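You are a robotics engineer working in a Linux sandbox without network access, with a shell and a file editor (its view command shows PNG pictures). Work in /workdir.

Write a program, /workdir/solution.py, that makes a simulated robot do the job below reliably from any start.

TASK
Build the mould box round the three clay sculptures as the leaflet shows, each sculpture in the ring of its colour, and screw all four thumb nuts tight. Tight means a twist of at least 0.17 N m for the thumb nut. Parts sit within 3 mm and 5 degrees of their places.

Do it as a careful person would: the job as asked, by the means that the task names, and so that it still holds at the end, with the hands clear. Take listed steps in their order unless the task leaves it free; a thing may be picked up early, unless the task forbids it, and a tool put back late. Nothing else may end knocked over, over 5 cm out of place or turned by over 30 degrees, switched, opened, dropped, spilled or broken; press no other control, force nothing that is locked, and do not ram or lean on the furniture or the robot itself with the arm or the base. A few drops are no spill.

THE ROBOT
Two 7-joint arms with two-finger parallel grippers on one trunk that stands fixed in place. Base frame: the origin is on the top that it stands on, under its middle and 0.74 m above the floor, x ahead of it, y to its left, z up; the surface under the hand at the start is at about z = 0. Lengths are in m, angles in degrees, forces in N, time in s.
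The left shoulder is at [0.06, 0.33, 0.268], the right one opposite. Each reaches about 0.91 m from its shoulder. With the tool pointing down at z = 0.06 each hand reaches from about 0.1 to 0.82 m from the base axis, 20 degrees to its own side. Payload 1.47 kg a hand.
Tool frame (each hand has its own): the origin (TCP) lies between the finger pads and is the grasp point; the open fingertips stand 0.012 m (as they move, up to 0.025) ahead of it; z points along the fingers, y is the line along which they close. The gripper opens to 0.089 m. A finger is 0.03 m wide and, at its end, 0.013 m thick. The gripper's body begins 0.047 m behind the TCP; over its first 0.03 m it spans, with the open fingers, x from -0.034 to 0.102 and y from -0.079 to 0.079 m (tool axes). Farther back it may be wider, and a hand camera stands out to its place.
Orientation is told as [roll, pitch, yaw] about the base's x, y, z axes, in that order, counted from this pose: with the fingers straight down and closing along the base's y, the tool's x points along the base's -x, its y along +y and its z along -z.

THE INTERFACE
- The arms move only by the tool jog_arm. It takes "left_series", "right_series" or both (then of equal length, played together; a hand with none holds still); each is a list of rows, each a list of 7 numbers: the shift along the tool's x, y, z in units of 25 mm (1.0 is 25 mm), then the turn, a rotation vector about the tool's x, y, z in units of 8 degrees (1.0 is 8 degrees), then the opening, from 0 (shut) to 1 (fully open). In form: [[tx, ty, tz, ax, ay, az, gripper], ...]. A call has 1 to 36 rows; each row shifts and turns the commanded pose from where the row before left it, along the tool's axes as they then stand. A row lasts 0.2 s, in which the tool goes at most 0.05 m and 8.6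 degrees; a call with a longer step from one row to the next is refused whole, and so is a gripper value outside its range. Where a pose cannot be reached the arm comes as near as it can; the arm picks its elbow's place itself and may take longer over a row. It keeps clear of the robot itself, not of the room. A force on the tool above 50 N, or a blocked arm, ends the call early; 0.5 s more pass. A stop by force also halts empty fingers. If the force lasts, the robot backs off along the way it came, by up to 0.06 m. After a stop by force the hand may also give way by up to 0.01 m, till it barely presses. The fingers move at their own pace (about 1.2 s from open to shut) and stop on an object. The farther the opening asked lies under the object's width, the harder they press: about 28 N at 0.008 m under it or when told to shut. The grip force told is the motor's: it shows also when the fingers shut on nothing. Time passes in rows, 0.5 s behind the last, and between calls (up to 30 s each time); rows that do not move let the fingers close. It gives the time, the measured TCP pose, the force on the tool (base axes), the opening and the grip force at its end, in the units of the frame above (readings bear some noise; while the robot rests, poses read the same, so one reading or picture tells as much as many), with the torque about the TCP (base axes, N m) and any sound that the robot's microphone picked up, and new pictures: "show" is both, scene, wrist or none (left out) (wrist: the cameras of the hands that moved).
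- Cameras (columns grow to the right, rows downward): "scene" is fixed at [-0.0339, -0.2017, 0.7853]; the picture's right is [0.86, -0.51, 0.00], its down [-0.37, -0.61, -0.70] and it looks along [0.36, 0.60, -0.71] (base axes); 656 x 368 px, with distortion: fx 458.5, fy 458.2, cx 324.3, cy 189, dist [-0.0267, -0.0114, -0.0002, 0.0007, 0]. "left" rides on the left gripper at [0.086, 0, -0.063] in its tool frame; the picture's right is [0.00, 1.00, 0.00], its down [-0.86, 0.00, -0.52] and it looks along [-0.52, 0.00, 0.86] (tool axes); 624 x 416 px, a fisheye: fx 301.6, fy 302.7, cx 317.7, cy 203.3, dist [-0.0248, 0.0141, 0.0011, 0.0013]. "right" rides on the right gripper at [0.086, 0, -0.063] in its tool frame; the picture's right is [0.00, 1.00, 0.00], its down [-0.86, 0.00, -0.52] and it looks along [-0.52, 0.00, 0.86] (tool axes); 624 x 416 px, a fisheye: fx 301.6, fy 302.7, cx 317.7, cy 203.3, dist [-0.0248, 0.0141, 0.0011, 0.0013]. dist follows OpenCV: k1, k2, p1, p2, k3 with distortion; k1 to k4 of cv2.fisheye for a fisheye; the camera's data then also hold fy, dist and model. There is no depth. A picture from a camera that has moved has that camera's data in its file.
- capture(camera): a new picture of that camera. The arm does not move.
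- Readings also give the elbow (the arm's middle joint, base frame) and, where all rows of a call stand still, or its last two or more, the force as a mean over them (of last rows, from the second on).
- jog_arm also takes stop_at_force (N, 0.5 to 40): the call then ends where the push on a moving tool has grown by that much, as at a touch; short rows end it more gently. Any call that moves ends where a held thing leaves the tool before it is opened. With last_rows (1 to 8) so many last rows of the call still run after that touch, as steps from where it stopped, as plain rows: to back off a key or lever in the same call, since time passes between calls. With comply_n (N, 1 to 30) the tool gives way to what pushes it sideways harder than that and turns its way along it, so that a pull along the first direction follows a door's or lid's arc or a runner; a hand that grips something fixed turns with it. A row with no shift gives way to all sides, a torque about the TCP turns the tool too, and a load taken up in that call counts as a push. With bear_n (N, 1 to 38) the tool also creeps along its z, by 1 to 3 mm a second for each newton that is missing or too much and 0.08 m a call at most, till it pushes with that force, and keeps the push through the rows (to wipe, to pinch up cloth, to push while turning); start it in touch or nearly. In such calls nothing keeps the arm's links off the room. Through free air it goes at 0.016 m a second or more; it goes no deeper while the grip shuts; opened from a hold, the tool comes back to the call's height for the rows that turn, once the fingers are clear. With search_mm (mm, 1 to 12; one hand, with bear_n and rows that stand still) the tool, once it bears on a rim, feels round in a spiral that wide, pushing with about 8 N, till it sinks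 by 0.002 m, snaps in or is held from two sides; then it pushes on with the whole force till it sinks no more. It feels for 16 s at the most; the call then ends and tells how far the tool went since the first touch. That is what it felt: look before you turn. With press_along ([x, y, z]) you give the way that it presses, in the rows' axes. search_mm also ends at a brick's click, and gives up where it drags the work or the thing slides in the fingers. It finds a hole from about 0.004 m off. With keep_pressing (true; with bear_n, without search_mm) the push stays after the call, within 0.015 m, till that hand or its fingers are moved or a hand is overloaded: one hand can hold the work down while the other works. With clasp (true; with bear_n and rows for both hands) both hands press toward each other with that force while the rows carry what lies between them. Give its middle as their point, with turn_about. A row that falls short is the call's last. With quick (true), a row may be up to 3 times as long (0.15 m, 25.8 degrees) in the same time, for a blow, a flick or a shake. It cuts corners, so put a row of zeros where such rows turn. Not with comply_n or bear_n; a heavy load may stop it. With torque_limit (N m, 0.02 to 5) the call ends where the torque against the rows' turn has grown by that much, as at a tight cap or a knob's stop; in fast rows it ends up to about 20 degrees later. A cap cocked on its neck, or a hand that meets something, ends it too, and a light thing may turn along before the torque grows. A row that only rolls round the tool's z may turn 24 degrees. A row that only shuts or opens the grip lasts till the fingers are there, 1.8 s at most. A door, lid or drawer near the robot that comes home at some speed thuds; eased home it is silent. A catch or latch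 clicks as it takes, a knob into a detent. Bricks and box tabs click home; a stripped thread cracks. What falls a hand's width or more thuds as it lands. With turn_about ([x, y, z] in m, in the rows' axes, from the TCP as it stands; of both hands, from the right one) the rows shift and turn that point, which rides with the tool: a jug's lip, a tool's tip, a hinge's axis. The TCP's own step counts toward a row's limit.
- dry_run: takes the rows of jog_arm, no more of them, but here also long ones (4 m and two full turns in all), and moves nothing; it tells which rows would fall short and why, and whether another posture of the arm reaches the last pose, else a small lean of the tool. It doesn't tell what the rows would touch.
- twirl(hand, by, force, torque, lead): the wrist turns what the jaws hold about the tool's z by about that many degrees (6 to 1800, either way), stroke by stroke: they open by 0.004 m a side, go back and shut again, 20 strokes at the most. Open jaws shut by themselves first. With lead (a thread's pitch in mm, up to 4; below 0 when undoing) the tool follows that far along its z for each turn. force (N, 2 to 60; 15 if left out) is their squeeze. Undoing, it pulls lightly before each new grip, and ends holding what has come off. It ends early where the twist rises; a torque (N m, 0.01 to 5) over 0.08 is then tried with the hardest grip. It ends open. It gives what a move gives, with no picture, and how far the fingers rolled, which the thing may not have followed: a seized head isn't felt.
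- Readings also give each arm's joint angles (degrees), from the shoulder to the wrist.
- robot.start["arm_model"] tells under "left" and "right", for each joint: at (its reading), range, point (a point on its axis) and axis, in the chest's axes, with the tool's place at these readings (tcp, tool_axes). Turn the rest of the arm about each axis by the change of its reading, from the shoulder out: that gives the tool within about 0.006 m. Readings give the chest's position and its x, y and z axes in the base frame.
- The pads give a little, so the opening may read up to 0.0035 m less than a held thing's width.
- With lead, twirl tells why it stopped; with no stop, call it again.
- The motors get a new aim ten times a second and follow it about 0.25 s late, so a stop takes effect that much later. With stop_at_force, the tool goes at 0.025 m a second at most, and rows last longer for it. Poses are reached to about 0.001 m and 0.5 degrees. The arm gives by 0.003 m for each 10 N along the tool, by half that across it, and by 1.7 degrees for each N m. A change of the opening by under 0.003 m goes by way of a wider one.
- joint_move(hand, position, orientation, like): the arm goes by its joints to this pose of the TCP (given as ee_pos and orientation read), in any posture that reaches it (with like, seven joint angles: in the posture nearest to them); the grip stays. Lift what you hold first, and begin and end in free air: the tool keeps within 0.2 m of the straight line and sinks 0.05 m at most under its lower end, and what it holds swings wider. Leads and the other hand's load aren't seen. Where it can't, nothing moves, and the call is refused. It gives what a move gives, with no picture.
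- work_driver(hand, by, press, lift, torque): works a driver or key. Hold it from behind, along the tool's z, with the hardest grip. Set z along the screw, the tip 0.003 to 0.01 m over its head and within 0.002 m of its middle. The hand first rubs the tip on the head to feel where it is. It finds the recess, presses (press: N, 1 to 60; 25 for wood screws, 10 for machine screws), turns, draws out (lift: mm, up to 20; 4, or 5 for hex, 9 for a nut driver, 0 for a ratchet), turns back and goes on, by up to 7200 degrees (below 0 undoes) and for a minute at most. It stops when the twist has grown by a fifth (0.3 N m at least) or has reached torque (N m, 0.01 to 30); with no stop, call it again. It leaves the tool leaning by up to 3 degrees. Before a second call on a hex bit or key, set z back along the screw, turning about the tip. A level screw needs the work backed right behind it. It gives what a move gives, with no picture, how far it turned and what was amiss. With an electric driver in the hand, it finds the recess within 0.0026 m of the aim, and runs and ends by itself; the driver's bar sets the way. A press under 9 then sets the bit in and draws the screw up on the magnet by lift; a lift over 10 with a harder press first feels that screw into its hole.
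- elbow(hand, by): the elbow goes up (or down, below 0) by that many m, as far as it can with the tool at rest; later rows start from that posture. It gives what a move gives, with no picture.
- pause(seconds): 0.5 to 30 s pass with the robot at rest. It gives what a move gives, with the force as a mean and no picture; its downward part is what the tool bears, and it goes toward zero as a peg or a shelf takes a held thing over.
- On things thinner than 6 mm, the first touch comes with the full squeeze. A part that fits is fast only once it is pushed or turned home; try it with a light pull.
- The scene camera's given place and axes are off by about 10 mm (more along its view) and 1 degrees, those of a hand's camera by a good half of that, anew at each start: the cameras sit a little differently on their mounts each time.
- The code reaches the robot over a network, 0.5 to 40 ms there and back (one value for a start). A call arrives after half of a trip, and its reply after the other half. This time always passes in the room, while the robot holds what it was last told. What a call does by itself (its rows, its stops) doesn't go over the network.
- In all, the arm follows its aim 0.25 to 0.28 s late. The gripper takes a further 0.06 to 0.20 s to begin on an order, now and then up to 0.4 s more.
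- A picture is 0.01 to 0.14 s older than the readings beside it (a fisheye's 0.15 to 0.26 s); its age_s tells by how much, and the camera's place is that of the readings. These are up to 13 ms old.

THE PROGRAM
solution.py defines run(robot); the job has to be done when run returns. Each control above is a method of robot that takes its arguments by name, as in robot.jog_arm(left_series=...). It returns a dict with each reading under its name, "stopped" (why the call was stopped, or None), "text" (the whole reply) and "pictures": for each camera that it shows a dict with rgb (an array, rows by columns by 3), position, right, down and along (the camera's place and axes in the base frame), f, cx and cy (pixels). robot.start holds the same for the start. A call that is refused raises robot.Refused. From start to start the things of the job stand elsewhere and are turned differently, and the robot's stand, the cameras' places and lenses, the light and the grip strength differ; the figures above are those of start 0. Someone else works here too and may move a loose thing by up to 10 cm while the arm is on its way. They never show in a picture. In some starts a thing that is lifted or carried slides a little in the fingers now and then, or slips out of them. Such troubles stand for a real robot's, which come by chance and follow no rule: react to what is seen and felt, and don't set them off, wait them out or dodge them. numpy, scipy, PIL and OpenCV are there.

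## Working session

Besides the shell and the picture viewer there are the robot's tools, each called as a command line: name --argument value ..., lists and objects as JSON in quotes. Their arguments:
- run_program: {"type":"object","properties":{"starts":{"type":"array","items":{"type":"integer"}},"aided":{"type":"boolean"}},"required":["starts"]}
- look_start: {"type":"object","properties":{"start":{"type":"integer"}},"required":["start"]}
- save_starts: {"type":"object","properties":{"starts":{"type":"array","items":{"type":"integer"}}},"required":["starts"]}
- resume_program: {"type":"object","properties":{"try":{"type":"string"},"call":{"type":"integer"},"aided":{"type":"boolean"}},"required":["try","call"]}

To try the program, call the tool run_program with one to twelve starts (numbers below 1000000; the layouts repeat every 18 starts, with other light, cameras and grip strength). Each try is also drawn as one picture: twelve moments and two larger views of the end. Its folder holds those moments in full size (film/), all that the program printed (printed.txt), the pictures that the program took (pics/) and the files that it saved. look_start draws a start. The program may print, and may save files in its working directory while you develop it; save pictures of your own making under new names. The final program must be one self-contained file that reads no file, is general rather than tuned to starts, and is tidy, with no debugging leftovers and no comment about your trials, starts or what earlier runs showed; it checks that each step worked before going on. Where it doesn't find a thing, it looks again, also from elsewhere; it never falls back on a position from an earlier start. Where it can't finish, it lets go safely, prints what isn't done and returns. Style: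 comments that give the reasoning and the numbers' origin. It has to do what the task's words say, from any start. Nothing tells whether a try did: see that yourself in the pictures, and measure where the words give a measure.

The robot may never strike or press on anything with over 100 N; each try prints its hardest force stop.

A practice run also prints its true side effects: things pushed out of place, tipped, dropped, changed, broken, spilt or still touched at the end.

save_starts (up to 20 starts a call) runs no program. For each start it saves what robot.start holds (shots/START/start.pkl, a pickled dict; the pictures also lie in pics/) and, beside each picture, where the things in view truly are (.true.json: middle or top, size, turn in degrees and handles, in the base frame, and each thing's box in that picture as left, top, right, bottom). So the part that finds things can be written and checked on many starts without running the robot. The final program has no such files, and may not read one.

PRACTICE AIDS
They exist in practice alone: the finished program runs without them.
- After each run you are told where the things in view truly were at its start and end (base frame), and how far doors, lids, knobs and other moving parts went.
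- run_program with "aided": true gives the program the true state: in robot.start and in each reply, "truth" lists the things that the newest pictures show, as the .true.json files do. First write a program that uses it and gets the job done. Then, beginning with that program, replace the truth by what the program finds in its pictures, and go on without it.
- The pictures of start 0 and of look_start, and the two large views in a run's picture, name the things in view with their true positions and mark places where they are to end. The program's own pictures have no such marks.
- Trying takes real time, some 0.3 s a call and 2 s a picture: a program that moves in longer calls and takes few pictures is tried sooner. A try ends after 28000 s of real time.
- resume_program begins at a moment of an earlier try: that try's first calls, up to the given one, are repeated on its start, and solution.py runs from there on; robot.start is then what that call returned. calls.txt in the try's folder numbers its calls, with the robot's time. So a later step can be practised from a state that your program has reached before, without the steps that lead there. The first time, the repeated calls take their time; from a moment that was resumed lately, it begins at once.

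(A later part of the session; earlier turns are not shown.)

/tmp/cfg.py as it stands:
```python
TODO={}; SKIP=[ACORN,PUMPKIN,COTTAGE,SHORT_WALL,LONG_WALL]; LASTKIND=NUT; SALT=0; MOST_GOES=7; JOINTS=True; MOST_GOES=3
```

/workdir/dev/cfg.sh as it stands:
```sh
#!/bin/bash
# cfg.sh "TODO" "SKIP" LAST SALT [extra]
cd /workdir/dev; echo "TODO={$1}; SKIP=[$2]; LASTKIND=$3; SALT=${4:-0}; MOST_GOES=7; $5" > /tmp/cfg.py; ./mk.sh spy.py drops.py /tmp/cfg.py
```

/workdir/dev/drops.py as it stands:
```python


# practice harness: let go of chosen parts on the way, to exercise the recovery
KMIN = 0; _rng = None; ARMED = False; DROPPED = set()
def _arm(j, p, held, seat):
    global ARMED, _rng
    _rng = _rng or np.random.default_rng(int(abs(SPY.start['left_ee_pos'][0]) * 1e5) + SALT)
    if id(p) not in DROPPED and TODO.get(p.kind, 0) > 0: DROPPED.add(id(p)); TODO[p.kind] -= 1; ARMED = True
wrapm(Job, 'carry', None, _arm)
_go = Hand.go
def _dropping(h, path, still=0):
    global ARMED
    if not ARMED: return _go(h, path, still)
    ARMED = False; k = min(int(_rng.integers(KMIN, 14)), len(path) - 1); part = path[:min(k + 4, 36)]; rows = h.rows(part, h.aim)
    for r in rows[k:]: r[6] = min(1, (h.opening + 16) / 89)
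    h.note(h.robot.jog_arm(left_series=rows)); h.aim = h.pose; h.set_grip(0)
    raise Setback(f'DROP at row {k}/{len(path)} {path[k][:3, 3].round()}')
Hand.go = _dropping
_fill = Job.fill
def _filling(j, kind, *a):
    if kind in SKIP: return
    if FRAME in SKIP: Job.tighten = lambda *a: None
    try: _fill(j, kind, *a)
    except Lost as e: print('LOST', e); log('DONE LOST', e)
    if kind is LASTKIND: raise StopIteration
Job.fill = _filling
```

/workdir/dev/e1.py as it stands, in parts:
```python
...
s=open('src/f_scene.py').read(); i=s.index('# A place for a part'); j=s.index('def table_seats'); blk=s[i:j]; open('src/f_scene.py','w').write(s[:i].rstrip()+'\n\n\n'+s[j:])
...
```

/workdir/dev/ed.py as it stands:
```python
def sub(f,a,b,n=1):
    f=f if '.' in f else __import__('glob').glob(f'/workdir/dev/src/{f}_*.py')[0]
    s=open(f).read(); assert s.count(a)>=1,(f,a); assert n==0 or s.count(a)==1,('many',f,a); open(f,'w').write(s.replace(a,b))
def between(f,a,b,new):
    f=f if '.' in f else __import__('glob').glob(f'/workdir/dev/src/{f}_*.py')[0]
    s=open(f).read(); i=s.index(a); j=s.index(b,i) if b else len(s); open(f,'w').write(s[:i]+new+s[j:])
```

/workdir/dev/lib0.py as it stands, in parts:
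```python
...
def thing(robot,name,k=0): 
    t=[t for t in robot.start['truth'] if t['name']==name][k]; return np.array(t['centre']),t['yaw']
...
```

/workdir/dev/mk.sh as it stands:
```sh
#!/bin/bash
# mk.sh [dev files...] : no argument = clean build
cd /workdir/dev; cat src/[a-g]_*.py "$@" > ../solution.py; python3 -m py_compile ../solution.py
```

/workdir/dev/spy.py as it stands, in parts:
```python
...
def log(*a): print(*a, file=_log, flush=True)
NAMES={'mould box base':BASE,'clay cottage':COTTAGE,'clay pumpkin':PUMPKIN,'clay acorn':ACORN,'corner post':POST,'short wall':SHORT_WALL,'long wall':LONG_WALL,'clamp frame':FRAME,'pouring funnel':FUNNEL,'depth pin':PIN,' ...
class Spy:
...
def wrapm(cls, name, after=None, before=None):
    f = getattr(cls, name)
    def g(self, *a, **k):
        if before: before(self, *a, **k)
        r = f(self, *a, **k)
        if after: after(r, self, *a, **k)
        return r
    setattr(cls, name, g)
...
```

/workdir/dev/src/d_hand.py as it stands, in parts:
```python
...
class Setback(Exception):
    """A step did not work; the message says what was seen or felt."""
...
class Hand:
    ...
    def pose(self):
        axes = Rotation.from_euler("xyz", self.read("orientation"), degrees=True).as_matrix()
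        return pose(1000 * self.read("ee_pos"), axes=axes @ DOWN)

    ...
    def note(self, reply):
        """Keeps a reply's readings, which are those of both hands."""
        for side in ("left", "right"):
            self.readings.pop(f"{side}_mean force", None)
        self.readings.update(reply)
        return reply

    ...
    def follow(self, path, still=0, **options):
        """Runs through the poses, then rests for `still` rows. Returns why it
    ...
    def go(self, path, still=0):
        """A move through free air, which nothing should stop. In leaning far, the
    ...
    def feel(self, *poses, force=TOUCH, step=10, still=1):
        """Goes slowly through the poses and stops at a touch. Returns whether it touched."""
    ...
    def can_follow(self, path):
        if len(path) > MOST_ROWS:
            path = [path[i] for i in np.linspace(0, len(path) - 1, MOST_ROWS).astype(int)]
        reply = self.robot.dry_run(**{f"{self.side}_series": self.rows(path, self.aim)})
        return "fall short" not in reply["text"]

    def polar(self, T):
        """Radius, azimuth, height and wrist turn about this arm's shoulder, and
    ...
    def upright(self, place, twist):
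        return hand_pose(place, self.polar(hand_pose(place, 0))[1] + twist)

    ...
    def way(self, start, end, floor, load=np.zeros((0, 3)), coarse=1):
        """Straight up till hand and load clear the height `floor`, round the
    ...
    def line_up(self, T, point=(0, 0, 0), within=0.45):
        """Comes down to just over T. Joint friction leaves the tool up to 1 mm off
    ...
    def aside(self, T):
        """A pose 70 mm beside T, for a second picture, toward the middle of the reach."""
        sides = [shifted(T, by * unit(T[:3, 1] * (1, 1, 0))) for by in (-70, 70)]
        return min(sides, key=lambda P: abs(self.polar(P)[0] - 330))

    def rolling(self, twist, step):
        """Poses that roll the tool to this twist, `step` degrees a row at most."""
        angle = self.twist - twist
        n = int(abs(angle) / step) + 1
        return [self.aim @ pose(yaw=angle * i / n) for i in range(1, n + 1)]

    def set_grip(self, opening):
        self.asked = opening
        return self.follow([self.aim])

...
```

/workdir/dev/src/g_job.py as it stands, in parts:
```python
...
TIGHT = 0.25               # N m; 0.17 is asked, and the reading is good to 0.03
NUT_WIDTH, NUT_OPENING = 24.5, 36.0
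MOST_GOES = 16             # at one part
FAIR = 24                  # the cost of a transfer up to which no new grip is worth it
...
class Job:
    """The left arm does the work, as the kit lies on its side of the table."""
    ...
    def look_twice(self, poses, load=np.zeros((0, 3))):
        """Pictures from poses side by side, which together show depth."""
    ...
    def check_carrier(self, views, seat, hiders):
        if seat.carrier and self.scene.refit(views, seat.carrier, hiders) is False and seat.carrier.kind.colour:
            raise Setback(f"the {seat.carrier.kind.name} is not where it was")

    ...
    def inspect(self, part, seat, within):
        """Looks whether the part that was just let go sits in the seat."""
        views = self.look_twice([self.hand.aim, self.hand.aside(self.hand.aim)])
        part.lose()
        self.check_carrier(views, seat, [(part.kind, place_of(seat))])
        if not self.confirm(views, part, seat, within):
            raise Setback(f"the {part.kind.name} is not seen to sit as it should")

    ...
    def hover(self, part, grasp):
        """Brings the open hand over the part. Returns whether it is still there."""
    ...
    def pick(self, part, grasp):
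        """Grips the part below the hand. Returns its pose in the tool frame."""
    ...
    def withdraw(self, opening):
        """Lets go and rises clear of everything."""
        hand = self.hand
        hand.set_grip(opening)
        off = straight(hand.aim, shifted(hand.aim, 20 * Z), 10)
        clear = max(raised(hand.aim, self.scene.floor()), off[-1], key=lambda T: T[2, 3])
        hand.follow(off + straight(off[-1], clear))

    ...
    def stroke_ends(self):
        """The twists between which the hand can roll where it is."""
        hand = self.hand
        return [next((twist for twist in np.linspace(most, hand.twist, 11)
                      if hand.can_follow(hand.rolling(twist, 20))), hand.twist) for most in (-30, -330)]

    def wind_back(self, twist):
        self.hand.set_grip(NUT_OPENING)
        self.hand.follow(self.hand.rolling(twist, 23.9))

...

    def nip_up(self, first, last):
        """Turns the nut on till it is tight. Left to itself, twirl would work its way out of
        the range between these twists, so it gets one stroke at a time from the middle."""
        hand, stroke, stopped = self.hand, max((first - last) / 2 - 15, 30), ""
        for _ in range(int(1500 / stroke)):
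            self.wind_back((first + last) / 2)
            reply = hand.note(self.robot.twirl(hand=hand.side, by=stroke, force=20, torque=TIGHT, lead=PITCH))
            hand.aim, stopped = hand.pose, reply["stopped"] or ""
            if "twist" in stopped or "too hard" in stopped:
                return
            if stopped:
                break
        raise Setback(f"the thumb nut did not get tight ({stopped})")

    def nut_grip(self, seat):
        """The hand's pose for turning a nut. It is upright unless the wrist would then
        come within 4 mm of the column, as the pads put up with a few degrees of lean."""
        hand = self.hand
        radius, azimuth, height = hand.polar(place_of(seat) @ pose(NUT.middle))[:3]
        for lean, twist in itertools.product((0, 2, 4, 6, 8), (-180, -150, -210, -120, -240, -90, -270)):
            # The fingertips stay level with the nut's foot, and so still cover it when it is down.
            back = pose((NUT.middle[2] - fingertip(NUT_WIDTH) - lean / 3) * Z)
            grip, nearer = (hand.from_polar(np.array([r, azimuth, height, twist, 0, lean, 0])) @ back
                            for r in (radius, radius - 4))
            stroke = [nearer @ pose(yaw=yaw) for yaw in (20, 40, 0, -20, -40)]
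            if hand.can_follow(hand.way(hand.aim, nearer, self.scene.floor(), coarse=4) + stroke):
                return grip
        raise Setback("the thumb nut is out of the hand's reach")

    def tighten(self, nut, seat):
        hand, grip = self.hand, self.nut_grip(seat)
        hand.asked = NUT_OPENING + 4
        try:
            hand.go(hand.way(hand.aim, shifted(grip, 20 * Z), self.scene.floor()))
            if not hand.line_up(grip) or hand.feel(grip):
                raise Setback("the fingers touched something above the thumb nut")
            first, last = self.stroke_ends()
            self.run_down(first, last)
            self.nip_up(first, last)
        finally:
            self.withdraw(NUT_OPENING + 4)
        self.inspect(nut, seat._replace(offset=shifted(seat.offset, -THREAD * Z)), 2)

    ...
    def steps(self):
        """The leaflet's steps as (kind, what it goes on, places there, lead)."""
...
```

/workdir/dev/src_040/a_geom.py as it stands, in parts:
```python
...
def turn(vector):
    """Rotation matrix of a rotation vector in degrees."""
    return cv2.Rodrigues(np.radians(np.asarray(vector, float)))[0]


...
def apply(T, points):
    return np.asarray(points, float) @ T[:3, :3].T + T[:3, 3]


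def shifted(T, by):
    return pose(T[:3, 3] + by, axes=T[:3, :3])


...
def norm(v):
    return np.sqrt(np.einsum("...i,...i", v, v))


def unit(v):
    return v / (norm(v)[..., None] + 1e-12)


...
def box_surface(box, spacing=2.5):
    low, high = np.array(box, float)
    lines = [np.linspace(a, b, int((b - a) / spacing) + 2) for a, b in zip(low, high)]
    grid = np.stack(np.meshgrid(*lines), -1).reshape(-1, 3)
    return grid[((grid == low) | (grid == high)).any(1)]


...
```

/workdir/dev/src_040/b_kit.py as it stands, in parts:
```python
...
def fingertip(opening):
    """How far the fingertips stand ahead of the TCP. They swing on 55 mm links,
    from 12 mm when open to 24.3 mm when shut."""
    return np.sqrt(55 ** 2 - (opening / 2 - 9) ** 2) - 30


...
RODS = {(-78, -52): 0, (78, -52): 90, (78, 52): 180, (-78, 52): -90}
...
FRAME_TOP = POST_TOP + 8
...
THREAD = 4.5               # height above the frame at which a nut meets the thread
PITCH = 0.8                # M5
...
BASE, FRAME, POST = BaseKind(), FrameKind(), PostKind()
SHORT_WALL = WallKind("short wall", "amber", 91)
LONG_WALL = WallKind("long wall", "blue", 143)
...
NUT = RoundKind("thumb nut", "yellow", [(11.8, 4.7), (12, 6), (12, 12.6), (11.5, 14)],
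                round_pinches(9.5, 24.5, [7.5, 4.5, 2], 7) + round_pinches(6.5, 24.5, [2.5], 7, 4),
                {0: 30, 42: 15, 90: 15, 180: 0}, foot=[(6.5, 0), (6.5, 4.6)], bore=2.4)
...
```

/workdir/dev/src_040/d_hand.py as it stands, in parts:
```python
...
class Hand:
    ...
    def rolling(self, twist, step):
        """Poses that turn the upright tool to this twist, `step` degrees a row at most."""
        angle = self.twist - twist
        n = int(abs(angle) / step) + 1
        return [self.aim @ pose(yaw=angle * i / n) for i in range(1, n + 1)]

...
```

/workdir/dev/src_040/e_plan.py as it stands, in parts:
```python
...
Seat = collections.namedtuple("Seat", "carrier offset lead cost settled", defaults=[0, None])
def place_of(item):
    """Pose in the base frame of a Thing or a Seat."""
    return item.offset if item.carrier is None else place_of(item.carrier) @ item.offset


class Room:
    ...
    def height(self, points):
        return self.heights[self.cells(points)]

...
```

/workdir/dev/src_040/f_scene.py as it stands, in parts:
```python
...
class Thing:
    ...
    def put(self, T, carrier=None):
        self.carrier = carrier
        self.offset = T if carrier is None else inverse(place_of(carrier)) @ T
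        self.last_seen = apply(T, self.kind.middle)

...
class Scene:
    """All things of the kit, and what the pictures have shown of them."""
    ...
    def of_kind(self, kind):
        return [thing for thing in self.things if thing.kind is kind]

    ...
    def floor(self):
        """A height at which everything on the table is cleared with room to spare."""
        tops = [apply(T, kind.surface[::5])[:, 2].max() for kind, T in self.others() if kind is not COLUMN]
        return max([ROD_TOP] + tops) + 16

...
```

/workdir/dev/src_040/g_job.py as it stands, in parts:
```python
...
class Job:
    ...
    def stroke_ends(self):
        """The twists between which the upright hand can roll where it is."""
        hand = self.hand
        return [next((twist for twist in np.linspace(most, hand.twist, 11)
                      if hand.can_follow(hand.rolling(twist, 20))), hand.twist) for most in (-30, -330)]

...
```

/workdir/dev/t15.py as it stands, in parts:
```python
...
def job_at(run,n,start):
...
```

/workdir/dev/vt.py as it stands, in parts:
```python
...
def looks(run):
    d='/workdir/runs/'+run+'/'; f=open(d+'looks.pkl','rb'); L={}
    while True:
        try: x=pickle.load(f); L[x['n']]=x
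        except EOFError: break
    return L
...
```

```bash
cd /workdir/dev; cat > e7.py <<'E'
from ed import *
between('g','''    def nut_grip(self, seat):''','''        try:
            hand.go(hand.way(hand.aim, shifted(grip, 20 * Z)''','''    def draw_out(self, away):
        """Slides the whole box about this way over the table, holding it by its frame."""
        hand, scene = self.hand, self.scene
        base, frame = scene.base, scene.of_kind(FRAME)[0]
        room = scene.room(base, *(thing for thing in scene.things if thing.carrier is frame))
        plate = apply(place_of(base), box_surface(BASE.blocks[0], 5))
        shift = min((turn(angle * Z) @ away / np.cos(np.radians(angle)) for angle in (0, 15, -15, 30, -30)),
                    key=lambda shift: np.count_nonzero(room.height(plate + 1.2 * shift)))
        plan = self.plan(frame, FRAME.grasps, [Seat(None, place_of(frame), 0)], scene.room(frame))
        if not plan:
            raise Setback("the box stands too close to the arm")
        try:
            self.hover(frame, plan.grasp)
            self.pick(frame, plan.grasp)
            start = hand.pose
            # The box slides at about 10 N.
            hand.feel(shifted(hand.aim, shift), force=20, step=3, still=3)
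            base.put(shifted(place_of(base), (hand.pose - start)[:3, 3] * (1, 1, 0)))
        finally:
            self.withdraw(plan.grasp.opening)

    def tighten(self, nut, seat):
        hand = self.hand
        outward = (place_of(seat)[:3, 3] - hand.shoulder) * (1, 1, 0)
        if norm(outward) < ROOM_TO_ROLL:
            self.draw_out((ROOM_TO_ROLL + 14 - norm(outward)) * unit(outward))
            self.inspect(nut, seat, 2.5)
        # The fingers keep their height, and still cover the nut when it is down.
        grip = place_of(seat)[:3, 3] + fingertip(NUT_WIDTH) * Z
        twist = next((t for t in (-180, -150, -210, -120, -240, -90, -270) if hand.can_follow(
            hand.way(hand.aim, hand.upright(grip, t), self.scene.floor(), coarse=4))), None)
        if twist is None:
            raise Setback("the thumb nut is out of reach of the upright hand")
        grip, hand.asked = hand.upright(grip, twist), NUT_OPENING + 4
''')
sub('g','''MOST_GOES = 16 ''','''ROOM_TO_ROLL = 145.0       # nearer to its column, the upright hand cannot roll by half a turn
MOST_GOES = 16 ''')
sub('g','"""The twists between which the hand can roll where it is."""','"""The twists between which the upright hand can roll where it is."""')
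sub('d','"""Poses that roll the tool to this twist,','"""Poses that turn the upright tool to this twist,')
sub('g','''        room = scene.room(base, *(thing for thing in scene.things if thing.carrier is frame))
        plate = apply(place_of(base), box_surface(BASE.blocks[0], 5))
''','''        room, plate = scene.room(base), apply(place_of(base), box_surface(BASE.blocks[0], 5))
''')
E
python3 e7.py; cat > x8.py <<'E'

_f = Job.fill
def _f2(j, kind, carrier, places, lead):
    if kind is NUT:
        places = [min(places, key=lambda T: j.hand.polar(place_of(carrier) @ T)[0])]
        first = j.scene.of_kind(NUT)[0]; ok = Scene.of_kind
        Scene.of_kind = lambda s, k: [first] if k is NUT else ok(s, k)
    return _f(j, kind, carrier, places, lead)
Job.fill = _f2
wrapm(Job, 'draw_out', lambda r, j, a: log('DRAWN', a.round(), place_of(j.scene.base)[:3, 3]))
def true_yaw(j):
    t = j.robot.r.capture(camera='left').get('truth') or []
    return [(x['yaw'], x['centre'][2]) for x in t if x['name'] == 'thumb nut' and x['centre'][2] > 0.1], [x['yaw'] for x in t if 'base' in x['name']], len(t)
def yaw(j, tag):
    h = j.hand; t = true_yaw(j)
    if not t[0]:
        low = h.aim; h.follow([shifted(low, 40 * Z)], still=1); t = true_yaw(j); h.line_up(low); h.feel(low)
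    log('YAW', tag, t)
def step(j, twist, torque):
    h = j.hand; j.wind_back(twist)
    r = h.note(j.robot.twirl(hand='left', by=135, force=20, torque=torque, lead=PITCH)); h.aim = h.pose
    yaw(j, (torque, r['fingers rolled'], r['strokes'], (r['stopped'] or '')[:50], r.get('heard')))
    return r['stopped']
def _before(j, first, last):
    j.hand.set_grip(NUT_OPENING); yaw(j, 'after run down')
    if abs(place_of(j.scene.base)[1, 3]) < 200:
        for _ in range(10):
            if step(j, -180, 0.07): break
        step(j, -180, 0.12); step(j, -180, 0.17)
def _measure(r, j, first, last):
    middle = (first + last) / 2; yaw(j, 'after nip up')
    for phase, torque in ((15, 0.25), (7, 0.25), (22, 0.25), (0, 0.32), (0, 0.42)): step(j, middle + phase, torque)
wrapm(Job, 'nip_up', _measure, _before)
def _end(*a): raise StopIteration
wrapm(Job, 'tighten', _end)
E
./cfg.sh "" "ACORN,PUMPKIN,COTTAGE,SHORT_WALL,LONG_WALL" NUT 0 "JOINTS=True; MOST_GOES=3"; ./mk.sh spy.py drops.py /tmp/cfg.py x8.py
cat > t32.py <<'E'
from t15 import *
run='041_start113'
import os
for run in ('048_start113','046_start113'):
  L=looks(run); n=[m for m in sorted(L) if any(a=='clamp frame' and c=='base' for a,T,c in L[m]['things'])][3]
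  j=job_at(run,n,113); sc=j.scene; base=sc.base; frame=sc.of_kind(FRAME)[0]
  if run.startswith('046'):
    for kind in (SHORT_WALL,LONG_WALL):
        k,c,places,lead=[s for s in j.steps() if s[0] is kind][0]
        for t,T in zip(sc.of_kind(kind),places): t.put(place_of(base)@T,base)
    for t,rod in zip(sc.of_kind(NUT),RODS): t.put(place_of(base)@pose((*rod,FRAME_TOP+THREAD)),base)
  plan=j.plan(frame, FRAME.grasps, [Seat(None, place_of(frame), 0)], sc.room(frame)); print(plan.cost, j.hand.polar(place_of(frame)@plan.grasp.tool).round())
  room, plate = sc.room(base), apply(place_of(base), box_surface(BASE.blocks[0], 5))
  print([np.count_nonzero(room.height(plate+1.2*turn(a*Z)@(28,10,0))) for a in (0,15,-15,30,-30)])
E
python3 t32.py
```

```text
1.209575347153959 [ 259.   21.  117. -126.    0.    0.    0.]
[np.int64(0), np.int64(0), np.int64(0), np.int64(0), np.int64(0)]
3.2069381892656716 [ 260.   21.  117. -126.    0.    0.    0.]
[np.int64(0), np.int64(0), np.int64(0), np.int64(0), np.int64(0)]
```

```bash
cd /workdir/dev; cat > e7.py <<'E'
from ed import *
sub('g','''            self.inspect(nut, seat, 2.5)
        # The fingers keep''','''            self.check_carrier(self.look_twice([hand.aim, hand.aside(hand.aim)]), seat, [])
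        # The fingers keep''')
E
python3 e7.py; ./mk.sh spy.py drops.py /tmp/cfg.py x8.py
```

```text
(no output)
```

run_program --starts '[113,103,104]' --aided true

```text
start 113: the program ran to its end; ended at 543 s after 331 calls; force stops 0; side effects: none; picture: runs/049_start113/film.png
truly, at the start (base frame, m): mould box base middle [0.252, 0.437, 0.057], turned -105.0 degrees; clay cottage middle [0.137, 0.259, 0.028], turned -84.0 degrees; clay pumpkin middle [0.152, 0.192, 0.017], turned -91.0 degrees; clay acorn middle [0.075, 0.194, 0.019], turned -102.0 degrees; corner post middle [0.407, 0.277, 0.048], turned -86.0 degrees; corner post middle [0.411, 0.225, 0.048], turned -86.0 degrees; corner post middle [0.414, 0.173, 0.048], turned -86.0 degrees; corner post middle [0.418, 0.122, 0.048], turned -86.0 degrees; short wall middle [0.125, 0.672, 0.045], turned -73.0 degrees; short wall middle [0.165, 0.684, 0.045], turned -73.0 degrees; long wall middle [0.205, 0.696, 0.045], turned -73.0 degrees; long wall middle [0.246, 0.709, 0.045], turned -73.0 degrees; clamp frame middle [0.434, 0.708, 0.018], turned -57.0 degrees; pouring funnel middle [0.281, 0.225, 0.039], turned -86.0 degrees; depth pin middle [0.286, 0.145, 0.031], turned -86.0 degrees; thumb nut middle [0.344, 0.279, 0.015], turned -86.0 degrees
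truly, at the end (base frame, m): mould box base middle [0.259, 0.44, 0.057], turned -104.0 degrees; clay cottage middle [0.137, 0.259, 0.028], turned -84.0 degrees; clay pumpkin middle [0.152, 0.192, 0.017], turned -91.0 degrees; clay acorn middle [0.075, 0.194, 0.019], turned -102.0 degrees; corner post middle [0.228, 0.528, 0.054], turned -104.0 degrees; corner post middle [0.189, 0.378, 0.054], turned -14.0 degrees; corner post middle [0.29, 0.351, 0.054], turned 75.0 degrees; short wall middle [0.125, 0.672, 0.045], turned -73.0 degrees; short wall middle [0.165, 0.684, 0.045], turned -73.0 degrees; long wall middle [0.205, 0.696, 0.045], turned -73.0 degrees; long wall middle [0.246, 0.709, 0.045], turned -73.0 degrees; clamp frame middle [0.259, 0.44, 0.098], turned -105.0 degrees; pouring funnel middle [0.28, 0.225, 0.039], turned -86.0 degrees; depth pin middle [0.286, 0.145, 0.031], turned -86.0 degrees; thumb nut middle [0.19, 0.377, 0.109], turned -109.0 degrees; thumb nut middle [0.348, 0.223, 0.015], turned -86.0 degrees
thumb nut: the thumb nut is out of reach of the upright hand
test over

start 103: the program ran to its end; ended at 481 s after 267 calls; force stops 0; side effects: none; picture: runs/049_start103/film.png
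truly, at the start (base frame, m): mould box base middle [0.329, 0.046, 0.057], turned -94.0 degrees; clay cottage middle [0.12, -0.134, 0.028], turned -90.0 degrees; clay pumpkin middle [0.199, -0.084, 0.017], turned -116.0 degrees; clay acorn middle [0.206, -0.156, 0.019], turned -83.0 degrees; corner post middle [0.451, -0.131, 0.048], turned -97.0 degrees; corner post middle [0.444, -0.183, 0.048], turned -97.0 degrees; corner post middle [0.438, -0.234, 0.048], turned -97.0 degrees; corner post middle [0.431, -0.286, 0.048], turned -97.0 degrees; short wall middle [0.177, 0.3, 0.045], turned -89.0 degrees; short wall middle [0.219, 0.3, 0.045], turned -89.0 degrees; long wall middle [0.261, 0.301, 0.045], turned -89.0 degrees; long wall middle [0.303, 0.301, 0.045], turned -89.0 degrees; clamp frame middle [0.434, 0.298, 0.018], turned -92.0 degrees; pouring funnel middle [0.316, -0.157, 0.039], turned -97.0 degrees; depth pin middle [0.306, -0.237, 0.031], turned -97.0 degrees; thumb nut middle [0.389, -0.117, 0.015], turned -97.0 degrees
truly, at the end (base frame, m): mould box base middle [0.328, 0.047, 0.057], turned -94.0 degrees; clay cottage middle [0.12, -0.134, 0.028], turned -90.0 degrees; clay pumpkin middle [0.199, -0.084, 0.017], turned -116.0 degrees; clay acorn middle [0.206, -0.156, 0.019], turned -83.0 degrees; corner post middle [0.271, -0.027, 0.054], turned -4.0 degrees; corner post middle [0.282, 0.128, 0.054], turned -94.0 degrees; corner post middle [0.386, 0.12, 0.054], turned 176.0 degrees; corner post middle [0.375, -0.035, 0.054], turned 86.0 degrees; short wall middle [0.177, 0.3, 0.045], turned -89.0 degrees; short wall middle [0.219, 0.3, 0.045], turned -89.0 degrees; long wall middle [0.261, 0.301, 0.045], turned -89.0 degrees; long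 wall middle [0.303, 0.301, 0.045], turned -89.0 degrees; clamp frame middle [0.327, 0.046, 0.098], turned -94.0 degrees; pouring funnel middle [0.316, -0.157, 0.039], turned -97.0 degrees; depth pin middle [0.306, -0.237, 0.031], turned -97.0 degrees; thumb nut middle [0.281, 0.128, 0.109], turned -78.0 degrees
test over

start 104: the program ran to its end; ended at 716 s after 412 calls; force stops 0; side effects: none; picture: runs/049_start104/film.png
truly, at the start (base frame, m): mould box base middle [0.342, 0.442, 0.057], turned -98.0 degrees; clay cottage middle [0.199, 0.304, 0.028], turned -74.0 degrees; clay pumpkin middle [0.155, 0.16, 0.017], turned -105.0 degrees; clay acorn middle [0.157, 0.083, 0.019], turned -61.0 degrees; corner post middle [0.424, 0.272, 0.048], turned -89.0 degrees; corner post middle [0.425, 0.22, 0.048], turned -89.0 degrees; corner post middle [0.425, 0.168, 0.048], turned -89.0 degrees; corner post middle [0.426, 0.116, 0.048], turned -89.0 degrees; short wall middle [0.178, 0.724, 0.045], turned -95.0 degrees; short wall middle [0.22, 0.721, 0.045], turned -95.0 degrees; long wall middle [0.262, 0.717, 0.045], turned -95.0 degrees; long wall middle [0.304, 0.714, 0.045], turned -95.0 degrees; clamp frame middle [0.465, 0.673, 0.018], turned -94.0 degrees; pouring funnel middle [0.295, 0.228, 0.039], turned -89.0 degrees; depth pin middle [0.296, 0.148, 0.031], turned -89.0 degrees; thumb nut middle [0.361, 0.278, 0.015], turned -89.0 degrees
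truly, at the end (base frame, m): mould box base middle [0.341, 0.442, 0.057], turned -99.0 degrees; clay cottage middle [0.199, 0.304, 0.028], turned -74.0 degrees; clay pumpkin middle [0.155, 0.16, 0.017], turned -105.0 degrees; clay acorn middle [0.157, 0.083, 0.019], turned -61.0 degrees; corner post middle [0.301, 0.527, 0.054], turned -98.0 degrees; corner post middle [0.38, 0.357, 0.054], turned 171.0 degrees; corner post middle [0.404, 0.511, 0.054], turned 171.0 degrees; corner post middle [0.278, 0.372, 0.054], turned -9.0 degrees; short wall middle [0.178, 0.724, 0.045], turned -95.0 degrees; short wall middle [0.22, 0.721, 0.045], turned -95.0 degrees; long wall middle [0.262, 0.717, 0.045], turned -95.0 degrees; long wall middle [0.304, 0.714, 0.045], turned -95.0 degrees; clamp frame middle [0.34, 0.441, 0.098], turned -99.0 degrees; pouring funnel middle [0.295, 0.228, 0.039], turned -89.0 degrees; depth pin middle [0.296, 0.148, 0.031], turned -89.0 degrees; thumb nut middle [0.278, 0.373, 0.109], turned -42.0 degrees
corner post: stopped in row 17 (left hand): the held thing left the tool; the commanded pose is now the measured one
clamp frame: stopped in row 7 (left hand): the held thing left the tool; the commanded pose is now the measured one
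thumb nut: stopped in row 8 (left hand): the held thing left the tool; the commanded pose is now the measured one
test over
```

```bash
cd /workdir; for s in 113 103 104; do echo == $s; grep "DRAWN\|SETBACK\|YAW\|stroke ends\|stop_a=20\|Error" runs/049_start$s/log.txt | sed 's/ J \[.*\] / /' | cut -c1-200; grep twirl runs/049_start$s/log.txt | head -3 | sed 's/.*T[-0-9.]* w/w/' | cut -c1-200; done
```

```text
== 113
  #193 287s jog_a L13 stop_a=20 p[306.6 424.4 117. ] o[  -0.5   -0.2 -104.3] F[ 1.9 -0.7  0.3] T0.09 w24.0 STOP row 5 : force 
DRAWN [27. 10. -0.] [255.45 437.4    0.  ]
SETBACK the thumb nut is out of reach of the upright hand
  #230 319s jog_a L12 stop_a=20 p[310.1 426.1 117.1] o[  -0.1    0.  -104.3] F[2.  0.  0.4] T0.11 w24.0 STOP row 5 : force 
DRAWN [24.  8. -0.] [259.81 438.54   0.  ]
stroke ends [-101.99999999999999, -318.0]
YAW after run down ([(-66.0, 0.109)], [-104.0], 16)
YAW after nip up ([(-86.0, 0.109)], [-104.0], 16)
YAW (0.25, 21.0, 2, 'the twist at the wrist rose to the torque asked fo', None) ([(-92.0, 0.109)], [-104.0], 16)
YAW (0.25, 17.0, 2, 'the twist at the wrist rose to the torque asked fo', None) ([(-94.0, 0.109)], [-104.0], 16)
YAW (0.25, 110.0, 4, 'the twist at the wrist rose to the torque asked fo', None) ([(-109.0, 0.109)], [-104.0], 16)
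YAW (0.32, 101.0, 5, 'the twist at the wrist rose to the torque asked fo', None) ([(-109.0, 0.109)], [-104.0], 16)
YAW (0.42, 0.0, 0, 'the wrist has no room to roll', None) ([(-109.0, 0.109)], [-104.0], 16)
w38.2 J [35, -114, -49, 178, -50, 115, -17] STOP the twist at the wrist rose to the torque asked for {'fingers rolled': 38.0, 'strokes': 2}
w37.9 J [34, -112, -48, 178, -49, 114, 12] STOP the twist at the wrist rose to the torque asked for {'fingers rolled': 21.0, 'strokes': 2}
w38.0 J [33, -112, -48, 178, -49, 113, 8] STOP the twist at the wrist rose to the torque asked for {'fingers rolled': 17.0, 'strokes': 2}
== 103
stroke ends [-30.0, -330.0]
YAW after run down ([(-44.0, 0.109)], [-94.0], 16)
YAW (0.07, 0.0, 2, 'the twist at the wrist rose to the torque asked fo', None) ([(-44.0, 0.109)], [-94.0], 16)
YAW (0.12, 1.0, 2, 'the twist at the wrist rose to the torque asked fo', None) ([(-50.0, 0.109)], [-94.0], 16)
YAW (0.17, 1.0, 2, 'the twist at the wrist rose to the torque asked fo', None) ([(-51.0, 0.109)], [-94.0], 16)
YAW after nip up ([(-61.0, 0.109)], [-94.0], 16)
YAW (0.25, 2.0, 2, 'the twist at the wrist rose to the torque asked fo', None) ([(-67.0, 0.109)], [-94.0], 16)
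YAW (0.25, 135.0, 2, '', None) ([(-72.0, 0.109)], [-94.0], 16)
YAW (0.25, 11.0, 2, 'the twist at the wrist rose to the torque asked fo', None) ([(-73.0, 0.109)], [-94.0], 16)
YAW (0.32, 135.0, 2, '', None) ([(-76.0, 0.109)], [-94.0], 16)
YAW (0.42, 135.0, 2, '', None) ([(-78.0, 0.109)], [-94.0], 16)
w35.9 J [38, -25, 4, 159, 2, 46, -2] STOP the twist at the wrist rose to the torque asked for {'fingers rolled': 0.0, 'strokes': 2}
w35.9 J [39, -25, 3, 159, 2, 46, -9] STOP the twist at the wrist rose to the torque asked for {'fingers rolled': 1.0, 'strokes': 2}
w36.9 J [39, -25, 3, 159, 2, 46, -10] STOP the twist at the wrist rose to the torque asked for {'fingers rolled': 1.0, 'strokes': 2}
== 104
SETBACK stopped in row 17 (left hand): the held thing left the tool; the commanded pose is now the measured one
SETBACK stopped in row 7 (left hand): the held thing left the tool; the commanded pose is now the measured one
SETBACK stopped in row 8 (left hand): the held thing left the tool; the commanded pose is now the measured one
stroke ends [-30.0, -330.0]
YAW after run down ([(4.0, 0.109)], [-98.0], 16)
YAW after nip up ([(-18.0, 0.109)], [-98.0], 16)
YAW (0.25, 8.0, 2, 'the twist at the wrist rose to the torque asked fo', None) ([(-27.0, 0.109)], [-98.0], 16)
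YAW (0.25, 1.0, 2, 'the twist at the wrist rose to the torque asked fo', None) ([(-26.0, 0.109)], [-98.0], 16)
YAW (0.25, 21.0, 2, 'the twist at the wrist rose to the torque asked fo', None) ([(-27.0, 0.109)], [-98.0], 16)
YAW (0.32, 1.0, 2, 'the twist at the wrist rose to the torque asked fo', None) ([(-33.0, 0.109)], [-99.0], 16)
YAW (0.42, 135.0, 2, '', None) ([(-42.0, 0.109)], [-99.0], 16)
w36.7 J [-13, -47, 2, 172, 2, 55, -30] STOP the twist at the wrist rose to the torque asked for {'fingers rolled': 11.0, 'strokes': 2}
w36.9 J [-17, -47, 7, 172, 6, 55, -8] STOP the twist at the wrist rose to the torque asked for {'fingers rolled': 8.0, 'strokes': 2}
w36.8 J [-16, -47, 7, 172, 6, 55, -8] STOP the twist at the wrist rose to the torque asked for {'fingers rolled': 1.0, 'strokes': 2}
```

```bash
cd /workdir/dev; cat > e7.py <<'E'
from ed import *
between('g','''    def nip_up(self, first, last):''','''    def draw_out(self, away):''','''    def nip_up(self, first, last):
        """Turns the nut on till it has borne the torque three times. The pads meet its twelve
        sides askew, so one stop may come 9 degrees, some 0.07 N m, too early."""
        hand, borne = self.hand, 0
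        # Where the wrist cannot roll all round, twirl gets one stroke at a time from the middle.
        by = 720 if first - last >= 300 else max((first - last) / 2 - 15, 30)
        for count in range(18):
            self.wind_back((first + last) / 2 + 10 * (count % 3))
            reply = hand.note(self.robot.twirl(hand=hand.side, by=by, force=20, torque=TIGHT, lead=PITCH))
            hand.aim, stopped = hand.pose, reply["stopped"] or ""
            if "twist" in stopped or "too hard" in stopped:
                borne += 1
            elif stopped and "no room" not in stopped:
                raise Setback(f"the thumb nut could not be turned ({stopped})")
            if borne == 3:
                return
        # After one stop, strokes without another have slipped on a nut that is tight.
        if not borne:
            raise Setback("the thumb nut did not get tight")

''')
sub('g','''            start = hand.pose
            # The box slides at about 10 N.
            hand.feel(shifted(hand.aim, shift), force=20, step=3, still=3)
''','''            start, goal = hand.pose, shifted(hand.aim, shift)
            # A tug of 20 N, well under what the grip holds, moves it by about 4 mm.
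            for _ in range(int(norm(shift) / 3) + 1):
                if not hand.feel(goal, force=20, step=3):
                    break
''')
E
python3 e7.py; sed -i 's/A tug of 20 N, well under what the grip holds, moves it by about 4 mm./It is heavy: a tug of 20 N moves it by only about 4 mm./' src/g_job.py; ./mk.sh; python3 -m pyflakes ../solution.py; awk 'length>120' ../solution.py; diff dev/sol_040.py ../solution.py 2>/dev/null; diff sol_040.py ../solution.py
```

```text
967a968
> FOLDED = 150.0                       # shoulder to wrist; the elbow joint's range ends at 137
1214a1216,1221
>     def make_room(self, T):
>         """Close to the column the arm folds to its limit if the elbow is on top. With
>         that swung aside, the wrist joint stands further from the shoulder."""
>         if norm(self.wrist(T) - self.shoulder) < FOLDED and abs(self.read("joint angles")[2]) < 25:
>             self.note(self.robot.elbow(hand=self.side, by=-0.06))
> 
1218a1226
>         self.make_room(T)
1696a1705
> ROOM_TO_ROLL = 145.0       # nearer to its column, the upright hand cannot roll by half a turn
1830c1839
<         kind, home = part.kind, place_of(seat)
---
>         kind, home, others = part.kind, place_of(seat), self.scene.others(part)
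1832,1833d1840
<         found = fit(views, alone(kind), home, self.scene.others(part), spread, (8, 5, 3, 2))
<         off = apply(found.pose, kind.middle) - apply(home, kind.middle)
1834a1842,1844
>         found = best_of(fit(views, alone(kind), shifted(home, -depth * Z), others, spread, (8, 5, 3, 2))
>                         for depth in ((0, THREAD) if kind is NUT else (0,)))
>         off = apply(found.pose, kind.middle) - apply(home, kind.middle)
2192,2196c2202,2208
<     def run_down(self):
<         """Turns the nut between the fingers clockwise, in long strokes, till it bears."""
<         hand, turned = self.hand, 0
<         first, last = self.stroke_ends()
<         needed = 360 * THREAD / PITCH
---
>     def wind_back(self, twist):
>         self.hand.set_grip(NUT_OPENING)
>         self.hand.follow(self.hand.rolling(twist, 23.9))
> 
>     def run_down(self, first, last):
>         """Turns the nut between the fingers clockwise, in strokes between these twists, till it bears."""
>         hand, turned, needed = self.hand, 0, 360 * THREAD / PITCH
2199,2200c2211
<                 hand.set_grip(NUT_OPENING)
<                 hand.go(hand.rolling(first, 23.9))
---
>                 self.wind_back(first)
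2207c2218,2222
<             if hand.follow(hand.rolling(last, 23.9 if turned < needed - 360 else 10), torque_limit=0.12, **options):
---
>             stroke = hand.rolling(last, 23.9 if turned < needed - 360 else 10)
>             stopped = hand.follow(stroke, torque_limit=0.12, **options)
>             if stopped == "out of reach":
>                 last = hand.twist + 20
>             elif stopped:
2209a2225,2266
>     def nip_up(self, first, last):
>         """Turns the nut on till it has borne the torque three times. The pads meet its twelve
>         sides askew, so one stop may come 9 degrees, some 0.07 N m, too early."""
>         hand, borne = self.hand, 0
>         # Where the wrist cannot roll all round, twirl gets one stroke at a time from the middle.
>         by = 720 if first - last >= 300 else max((first - last) / 2 - 15, 30)
>         for count in range(18):
>             self.wind_back((first + last) / 2 + 10 * (count % 3))
>             reply = hand.note(self.robot.twirl(hand=hand.side, by=by, force=20, torque=TIGHT, lead=PITCH))
>             hand.aim, stopped = hand.pose, reply["stopped"] or ""
>             if "twist" in stopped or "too hard" in stopped:
>                 borne += 1
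>             elif stopped and "no room" not in stopped:
>                 raise Setback(f"the thumb nut could not be turned ({stopped})")
>             if borne == 3:
>                 return
>         # After one stop, strokes without another have slipped on a nut that is tight.
>         if not borne:
>             raise Setback("the thumb nut did not get tight")
> 
>     def draw_out(self, away):
>         """Slides the whole box about this way over the table, holding it by its frame."""
>         hand, scene = self.hand, self.scene
>         base, frame = scene.base, scene.of_kind(FRAME)[0]
>         room, plate = scene.room(base), apply(place_of(base), box_surface(BASE.blocks[0], 5))
>         shift = min((turn(angle * Z) @ away / np.cos(np.radians(angle)) for angle in (0, 15, -15, 30, -30)),
>                     key=lambda shift: np.count_nonzero(room.height(plate + 1.2 * shift)))
>         plan = self.plan(frame, FRAME.grasps, [Seat(None, place_of(frame), 0)], scene.room(frame))
>         if not plan:
>             raise Setback("the box stands too close to the arm")
>         try:
>             self.hover(frame, plan.grasp)
>             self.pick(frame, plan.grasp)
>             start, goal = hand.pose, shifted(hand.aim, shift)
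>             # It is heavy: a tug of 20 N moves it by only about 4 mm.
>             for _ in range(int(norm(shift) / 3) + 1):
>                 if not hand.feel(goal, force=20, step=3):
>                     break
>             base.put(shifted(place_of(base), (hand.pose - start)[:3, 3] * (1, 1, 0)))
>         finally:
>             self.withdraw(plan.grasp.opening)
> 
2211a2269,2272
>         outward = (place_of(seat)[:3, 3] - hand.shoulder) * (1, 1, 0)
>         if norm(outward) < ROOM_TO_ROLL:
>             self.draw_out((ROOM_TO_ROLL + 14 - norm(outward)) * unit(outward))
>             self.check_carrier(self.look_twice([hand.aim, hand.aside(hand.aim)]), seat, [])
2223,2228c2284,2286
<             self.run_down()
<             for _ in range(4):
<                 reply = hand.note(self.robot.twirl(hand=hand.side, by=1080, force=20, torque=TIGHT, lead=PITCH))
<                 hand.aim, stopped = hand.pose, reply["stopped"] or ""
<                 if stopped:
<                     break
---
>             first, last = self.stroke_ends()
>             self.run_down(first, last)
>             self.nip_up(first, last)
2231,2232d2288
<         if "twist" not in stopped and "too hard" not in stopped:
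<             raise Setback(f"the thumb nut did not get tight ({stopped})")
python3.13: No module named pyflakes
```

```bash
cd /workdir; ls; wc -l solution.py; python3 -m py_compile solution.py && echo ok; cd dev; cat mk.sh; diff <(cat src/*) <(cat src_040/*) | head -300
```

```text
__pycache__
dev
pics
runs
shots
solution.py
start0
v
2364 solution.py
ok
#!/bin/bash
# mk.sh [dev files...] : no argument = clean build
cd /workdir/dev; cat src/[a-g]_*.py "$@" > ../solution.py; python3 -m py_compile ../solution.py
968d967
< FOLDED = 150.0                       # shoulder to wrist; the elbow joint's range ends at 137
1216,1221d1214
<     def make_room(self, T):
<         """Close to the column the arm folds to its limit if the elbow is on top. With
<         that swung aside, the wrist joint stands further from the shoulder."""
<         if norm(self.wrist(T) - self.shoulder) < FOLDED and abs(self.read("joint angles")[2]) < 25:
<             self.note(self.robot.elbow(hand=self.side, by=-0.06))
< 
1226d1218
<         self.make_room(T)
1705d1696
< ROOM_TO_ROLL = 145.0       # nearer to its column, the upright hand cannot roll by half a turn
1839c1830
<         kind, home, others = part.kind, place_of(seat), self.scene.others(part)
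---
>         kind, home = part.kind, place_of(seat)
1841,1843c1832
<         # Only a nut can be lower than its seat; for the rest that is an error of the fit.
<         found = best_of(fit(views, alone(kind), shifted(home, -depth * Z), others, spread, (8, 5, 3, 2))
<                         for depth in ((0, THREAD) if kind is NUT else (0,)))
---
>         found = fit(views, alone(kind), home, self.scene.others(part), spread, (8, 5, 3, 2))
1844a1834
>         # Only a nut can be lower than its seat; for the rest that is an error of the fit.
2202,2208c2192,2196
<     def wind_back(self, twist):
<         self.hand.set_grip(NUT_OPENING)
<         self.hand.follow(self.hand.rolling(twist, 23.9))
< 
<     def run_down(self, first, last):
<         """Turns the nut between the fingers clockwise, in strokes between these twists, till it bears."""
<         hand, turned, needed = self.hand, 0, 360 * THREAD / PITCH
---
>     def run_down(self):
>         """Turns the nut between the fingers clockwise, in long strokes, till it bears."""
>         hand, turned = self.hand, 0
>         first, last = self.stroke_ends()
>         needed = 360 * THREAD / PITCH
2211c2199,2200
<                 self.wind_back(first)
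---
>                 hand.set_grip(NUT_OPENING)
>                 hand.go(hand.rolling(first, 23.9))
2218,2222c2207
<             stroke = hand.rolling(last, 23.9 if turned < needed - 360 else 10)
<             stopped = hand.follow(stroke, torque_limit=0.12, **options)
<             if stopped == "out of reach":
<                 last = hand.twist + 20
<             elif stopped:
---
>             if hand.follow(hand.rolling(last, 23.9 if turned < needed - 360 else 10), torque_limit=0.12, **options):
2225,2266d2209
<     def nip_up(self, first, last):
<         """Turns the nut on till it has borne the torque three times. The pads meet its twelve
<         sides askew, so one stop may come 9 degrees, some 0.07 N m, too early."""
<         hand, borne = self.hand, 0
<         # Where the wrist cannot roll all round, twirl gets one stroke at a time from the middle.
<         by = 720 if first - last >= 300 else max((first - last) / 2 - 15, 30)
<         for count in range(18):
<             self.wind_back((first + last) / 2 + 10 * (count % 3))
<             reply = hand.note(self.robot.twirl(hand=hand.side, by=by, force=20, torque=TIGHT, lead=PITCH))
<             hand.aim, stopped = hand.pose, reply["stopped"] or ""
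<             if "twist" in stopped or "too hard" in stopped:
<                 borne += 1
<             elif stopped and "no room" not in stopped:
<                 raise Setback(f"the thumb nut could not be turned ({stopped})")
<             if borne == 3:
<                 return
<         # After one stop, strokes without another have slipped on a nut that is tight.
<         if not borne:
<             raise Setback("the thumb nut did not get tight")
< 
<     def draw_out(self, away):
<         """Slides the whole box about this way over the table, holding it by its frame."""
<         hand, scene = self.hand, self.scene
<         base, frame = scene.base, scene.of_kind(FRAME)[0]
<         room, plate = scene.room(base), apply(place_of(base), box_surface(BASE.blocks[0], 5))
<         shift = min((turn(angle * Z) @ away / np.cos(np.radians(angle)) for angle in (0, 15, -15, 30, -30)),
<                     key=lambda shift: np.count_nonzero(room.height(plate + 1.2 * shift)))
<         plan = self.plan(frame, FRAME.grasps, [Seat(None, place_of(frame), 0)], scene.room(frame))
<         if not plan:
<             raise Setback("the box stands too close to the arm")
<         try:
<             self.hover(frame, plan.grasp)
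<             self.pick(frame, plan.grasp)
<             start, goal = hand.pose, shifted(hand.aim, shift)
<             # It is heavy: a tug of 20 N moves it by only about 4 mm.
<             for _ in range(int(norm(shift) / 3) + 1):
<                 if not hand.feel(goal, force=20, step=3):
<                     break
<             base.put(shifted(place_of(base), (hand.pose - start)[:3, 3] * (1, 1, 0)))
<         finally:
<             self.withdraw(plan.grasp.opening)
< 
2269,2272d2211
<         outward = (place_of(seat)[:3, 3] - hand.shoulder) * (1, 1, 0)
<         if norm(outward) < ROOM_TO_ROLL:
<             self.draw_out((ROOM_TO_ROLL + 14 - norm(outward)) * unit(outward))
<             self.check_carrier(self.look_twice([hand.aim, hand.aside(hand.aim)]), seat, [])
2284,2286c2223,2228
<             first, last = self.stroke_ends()
<             self.run_down(first, last)
<             self.nip_up(first, last)
---
>             self.run_down()
>             for _ in range(4):
>                 reply = hand.note(self.robot.twirl(hand=hand.side, by=1080, force=20, torque=TIGHT, lead=PITCH))
>                 hand.aim, stopped = hand.pose, reply["stopped"] or ""
>                 if stopped:
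>                     break
2288a2231,2232
>         if "twist" not in stopped and "too hard" not in stopped:
>             raise Setback(f"the thumb nut did not get tight ({stopped})")
```

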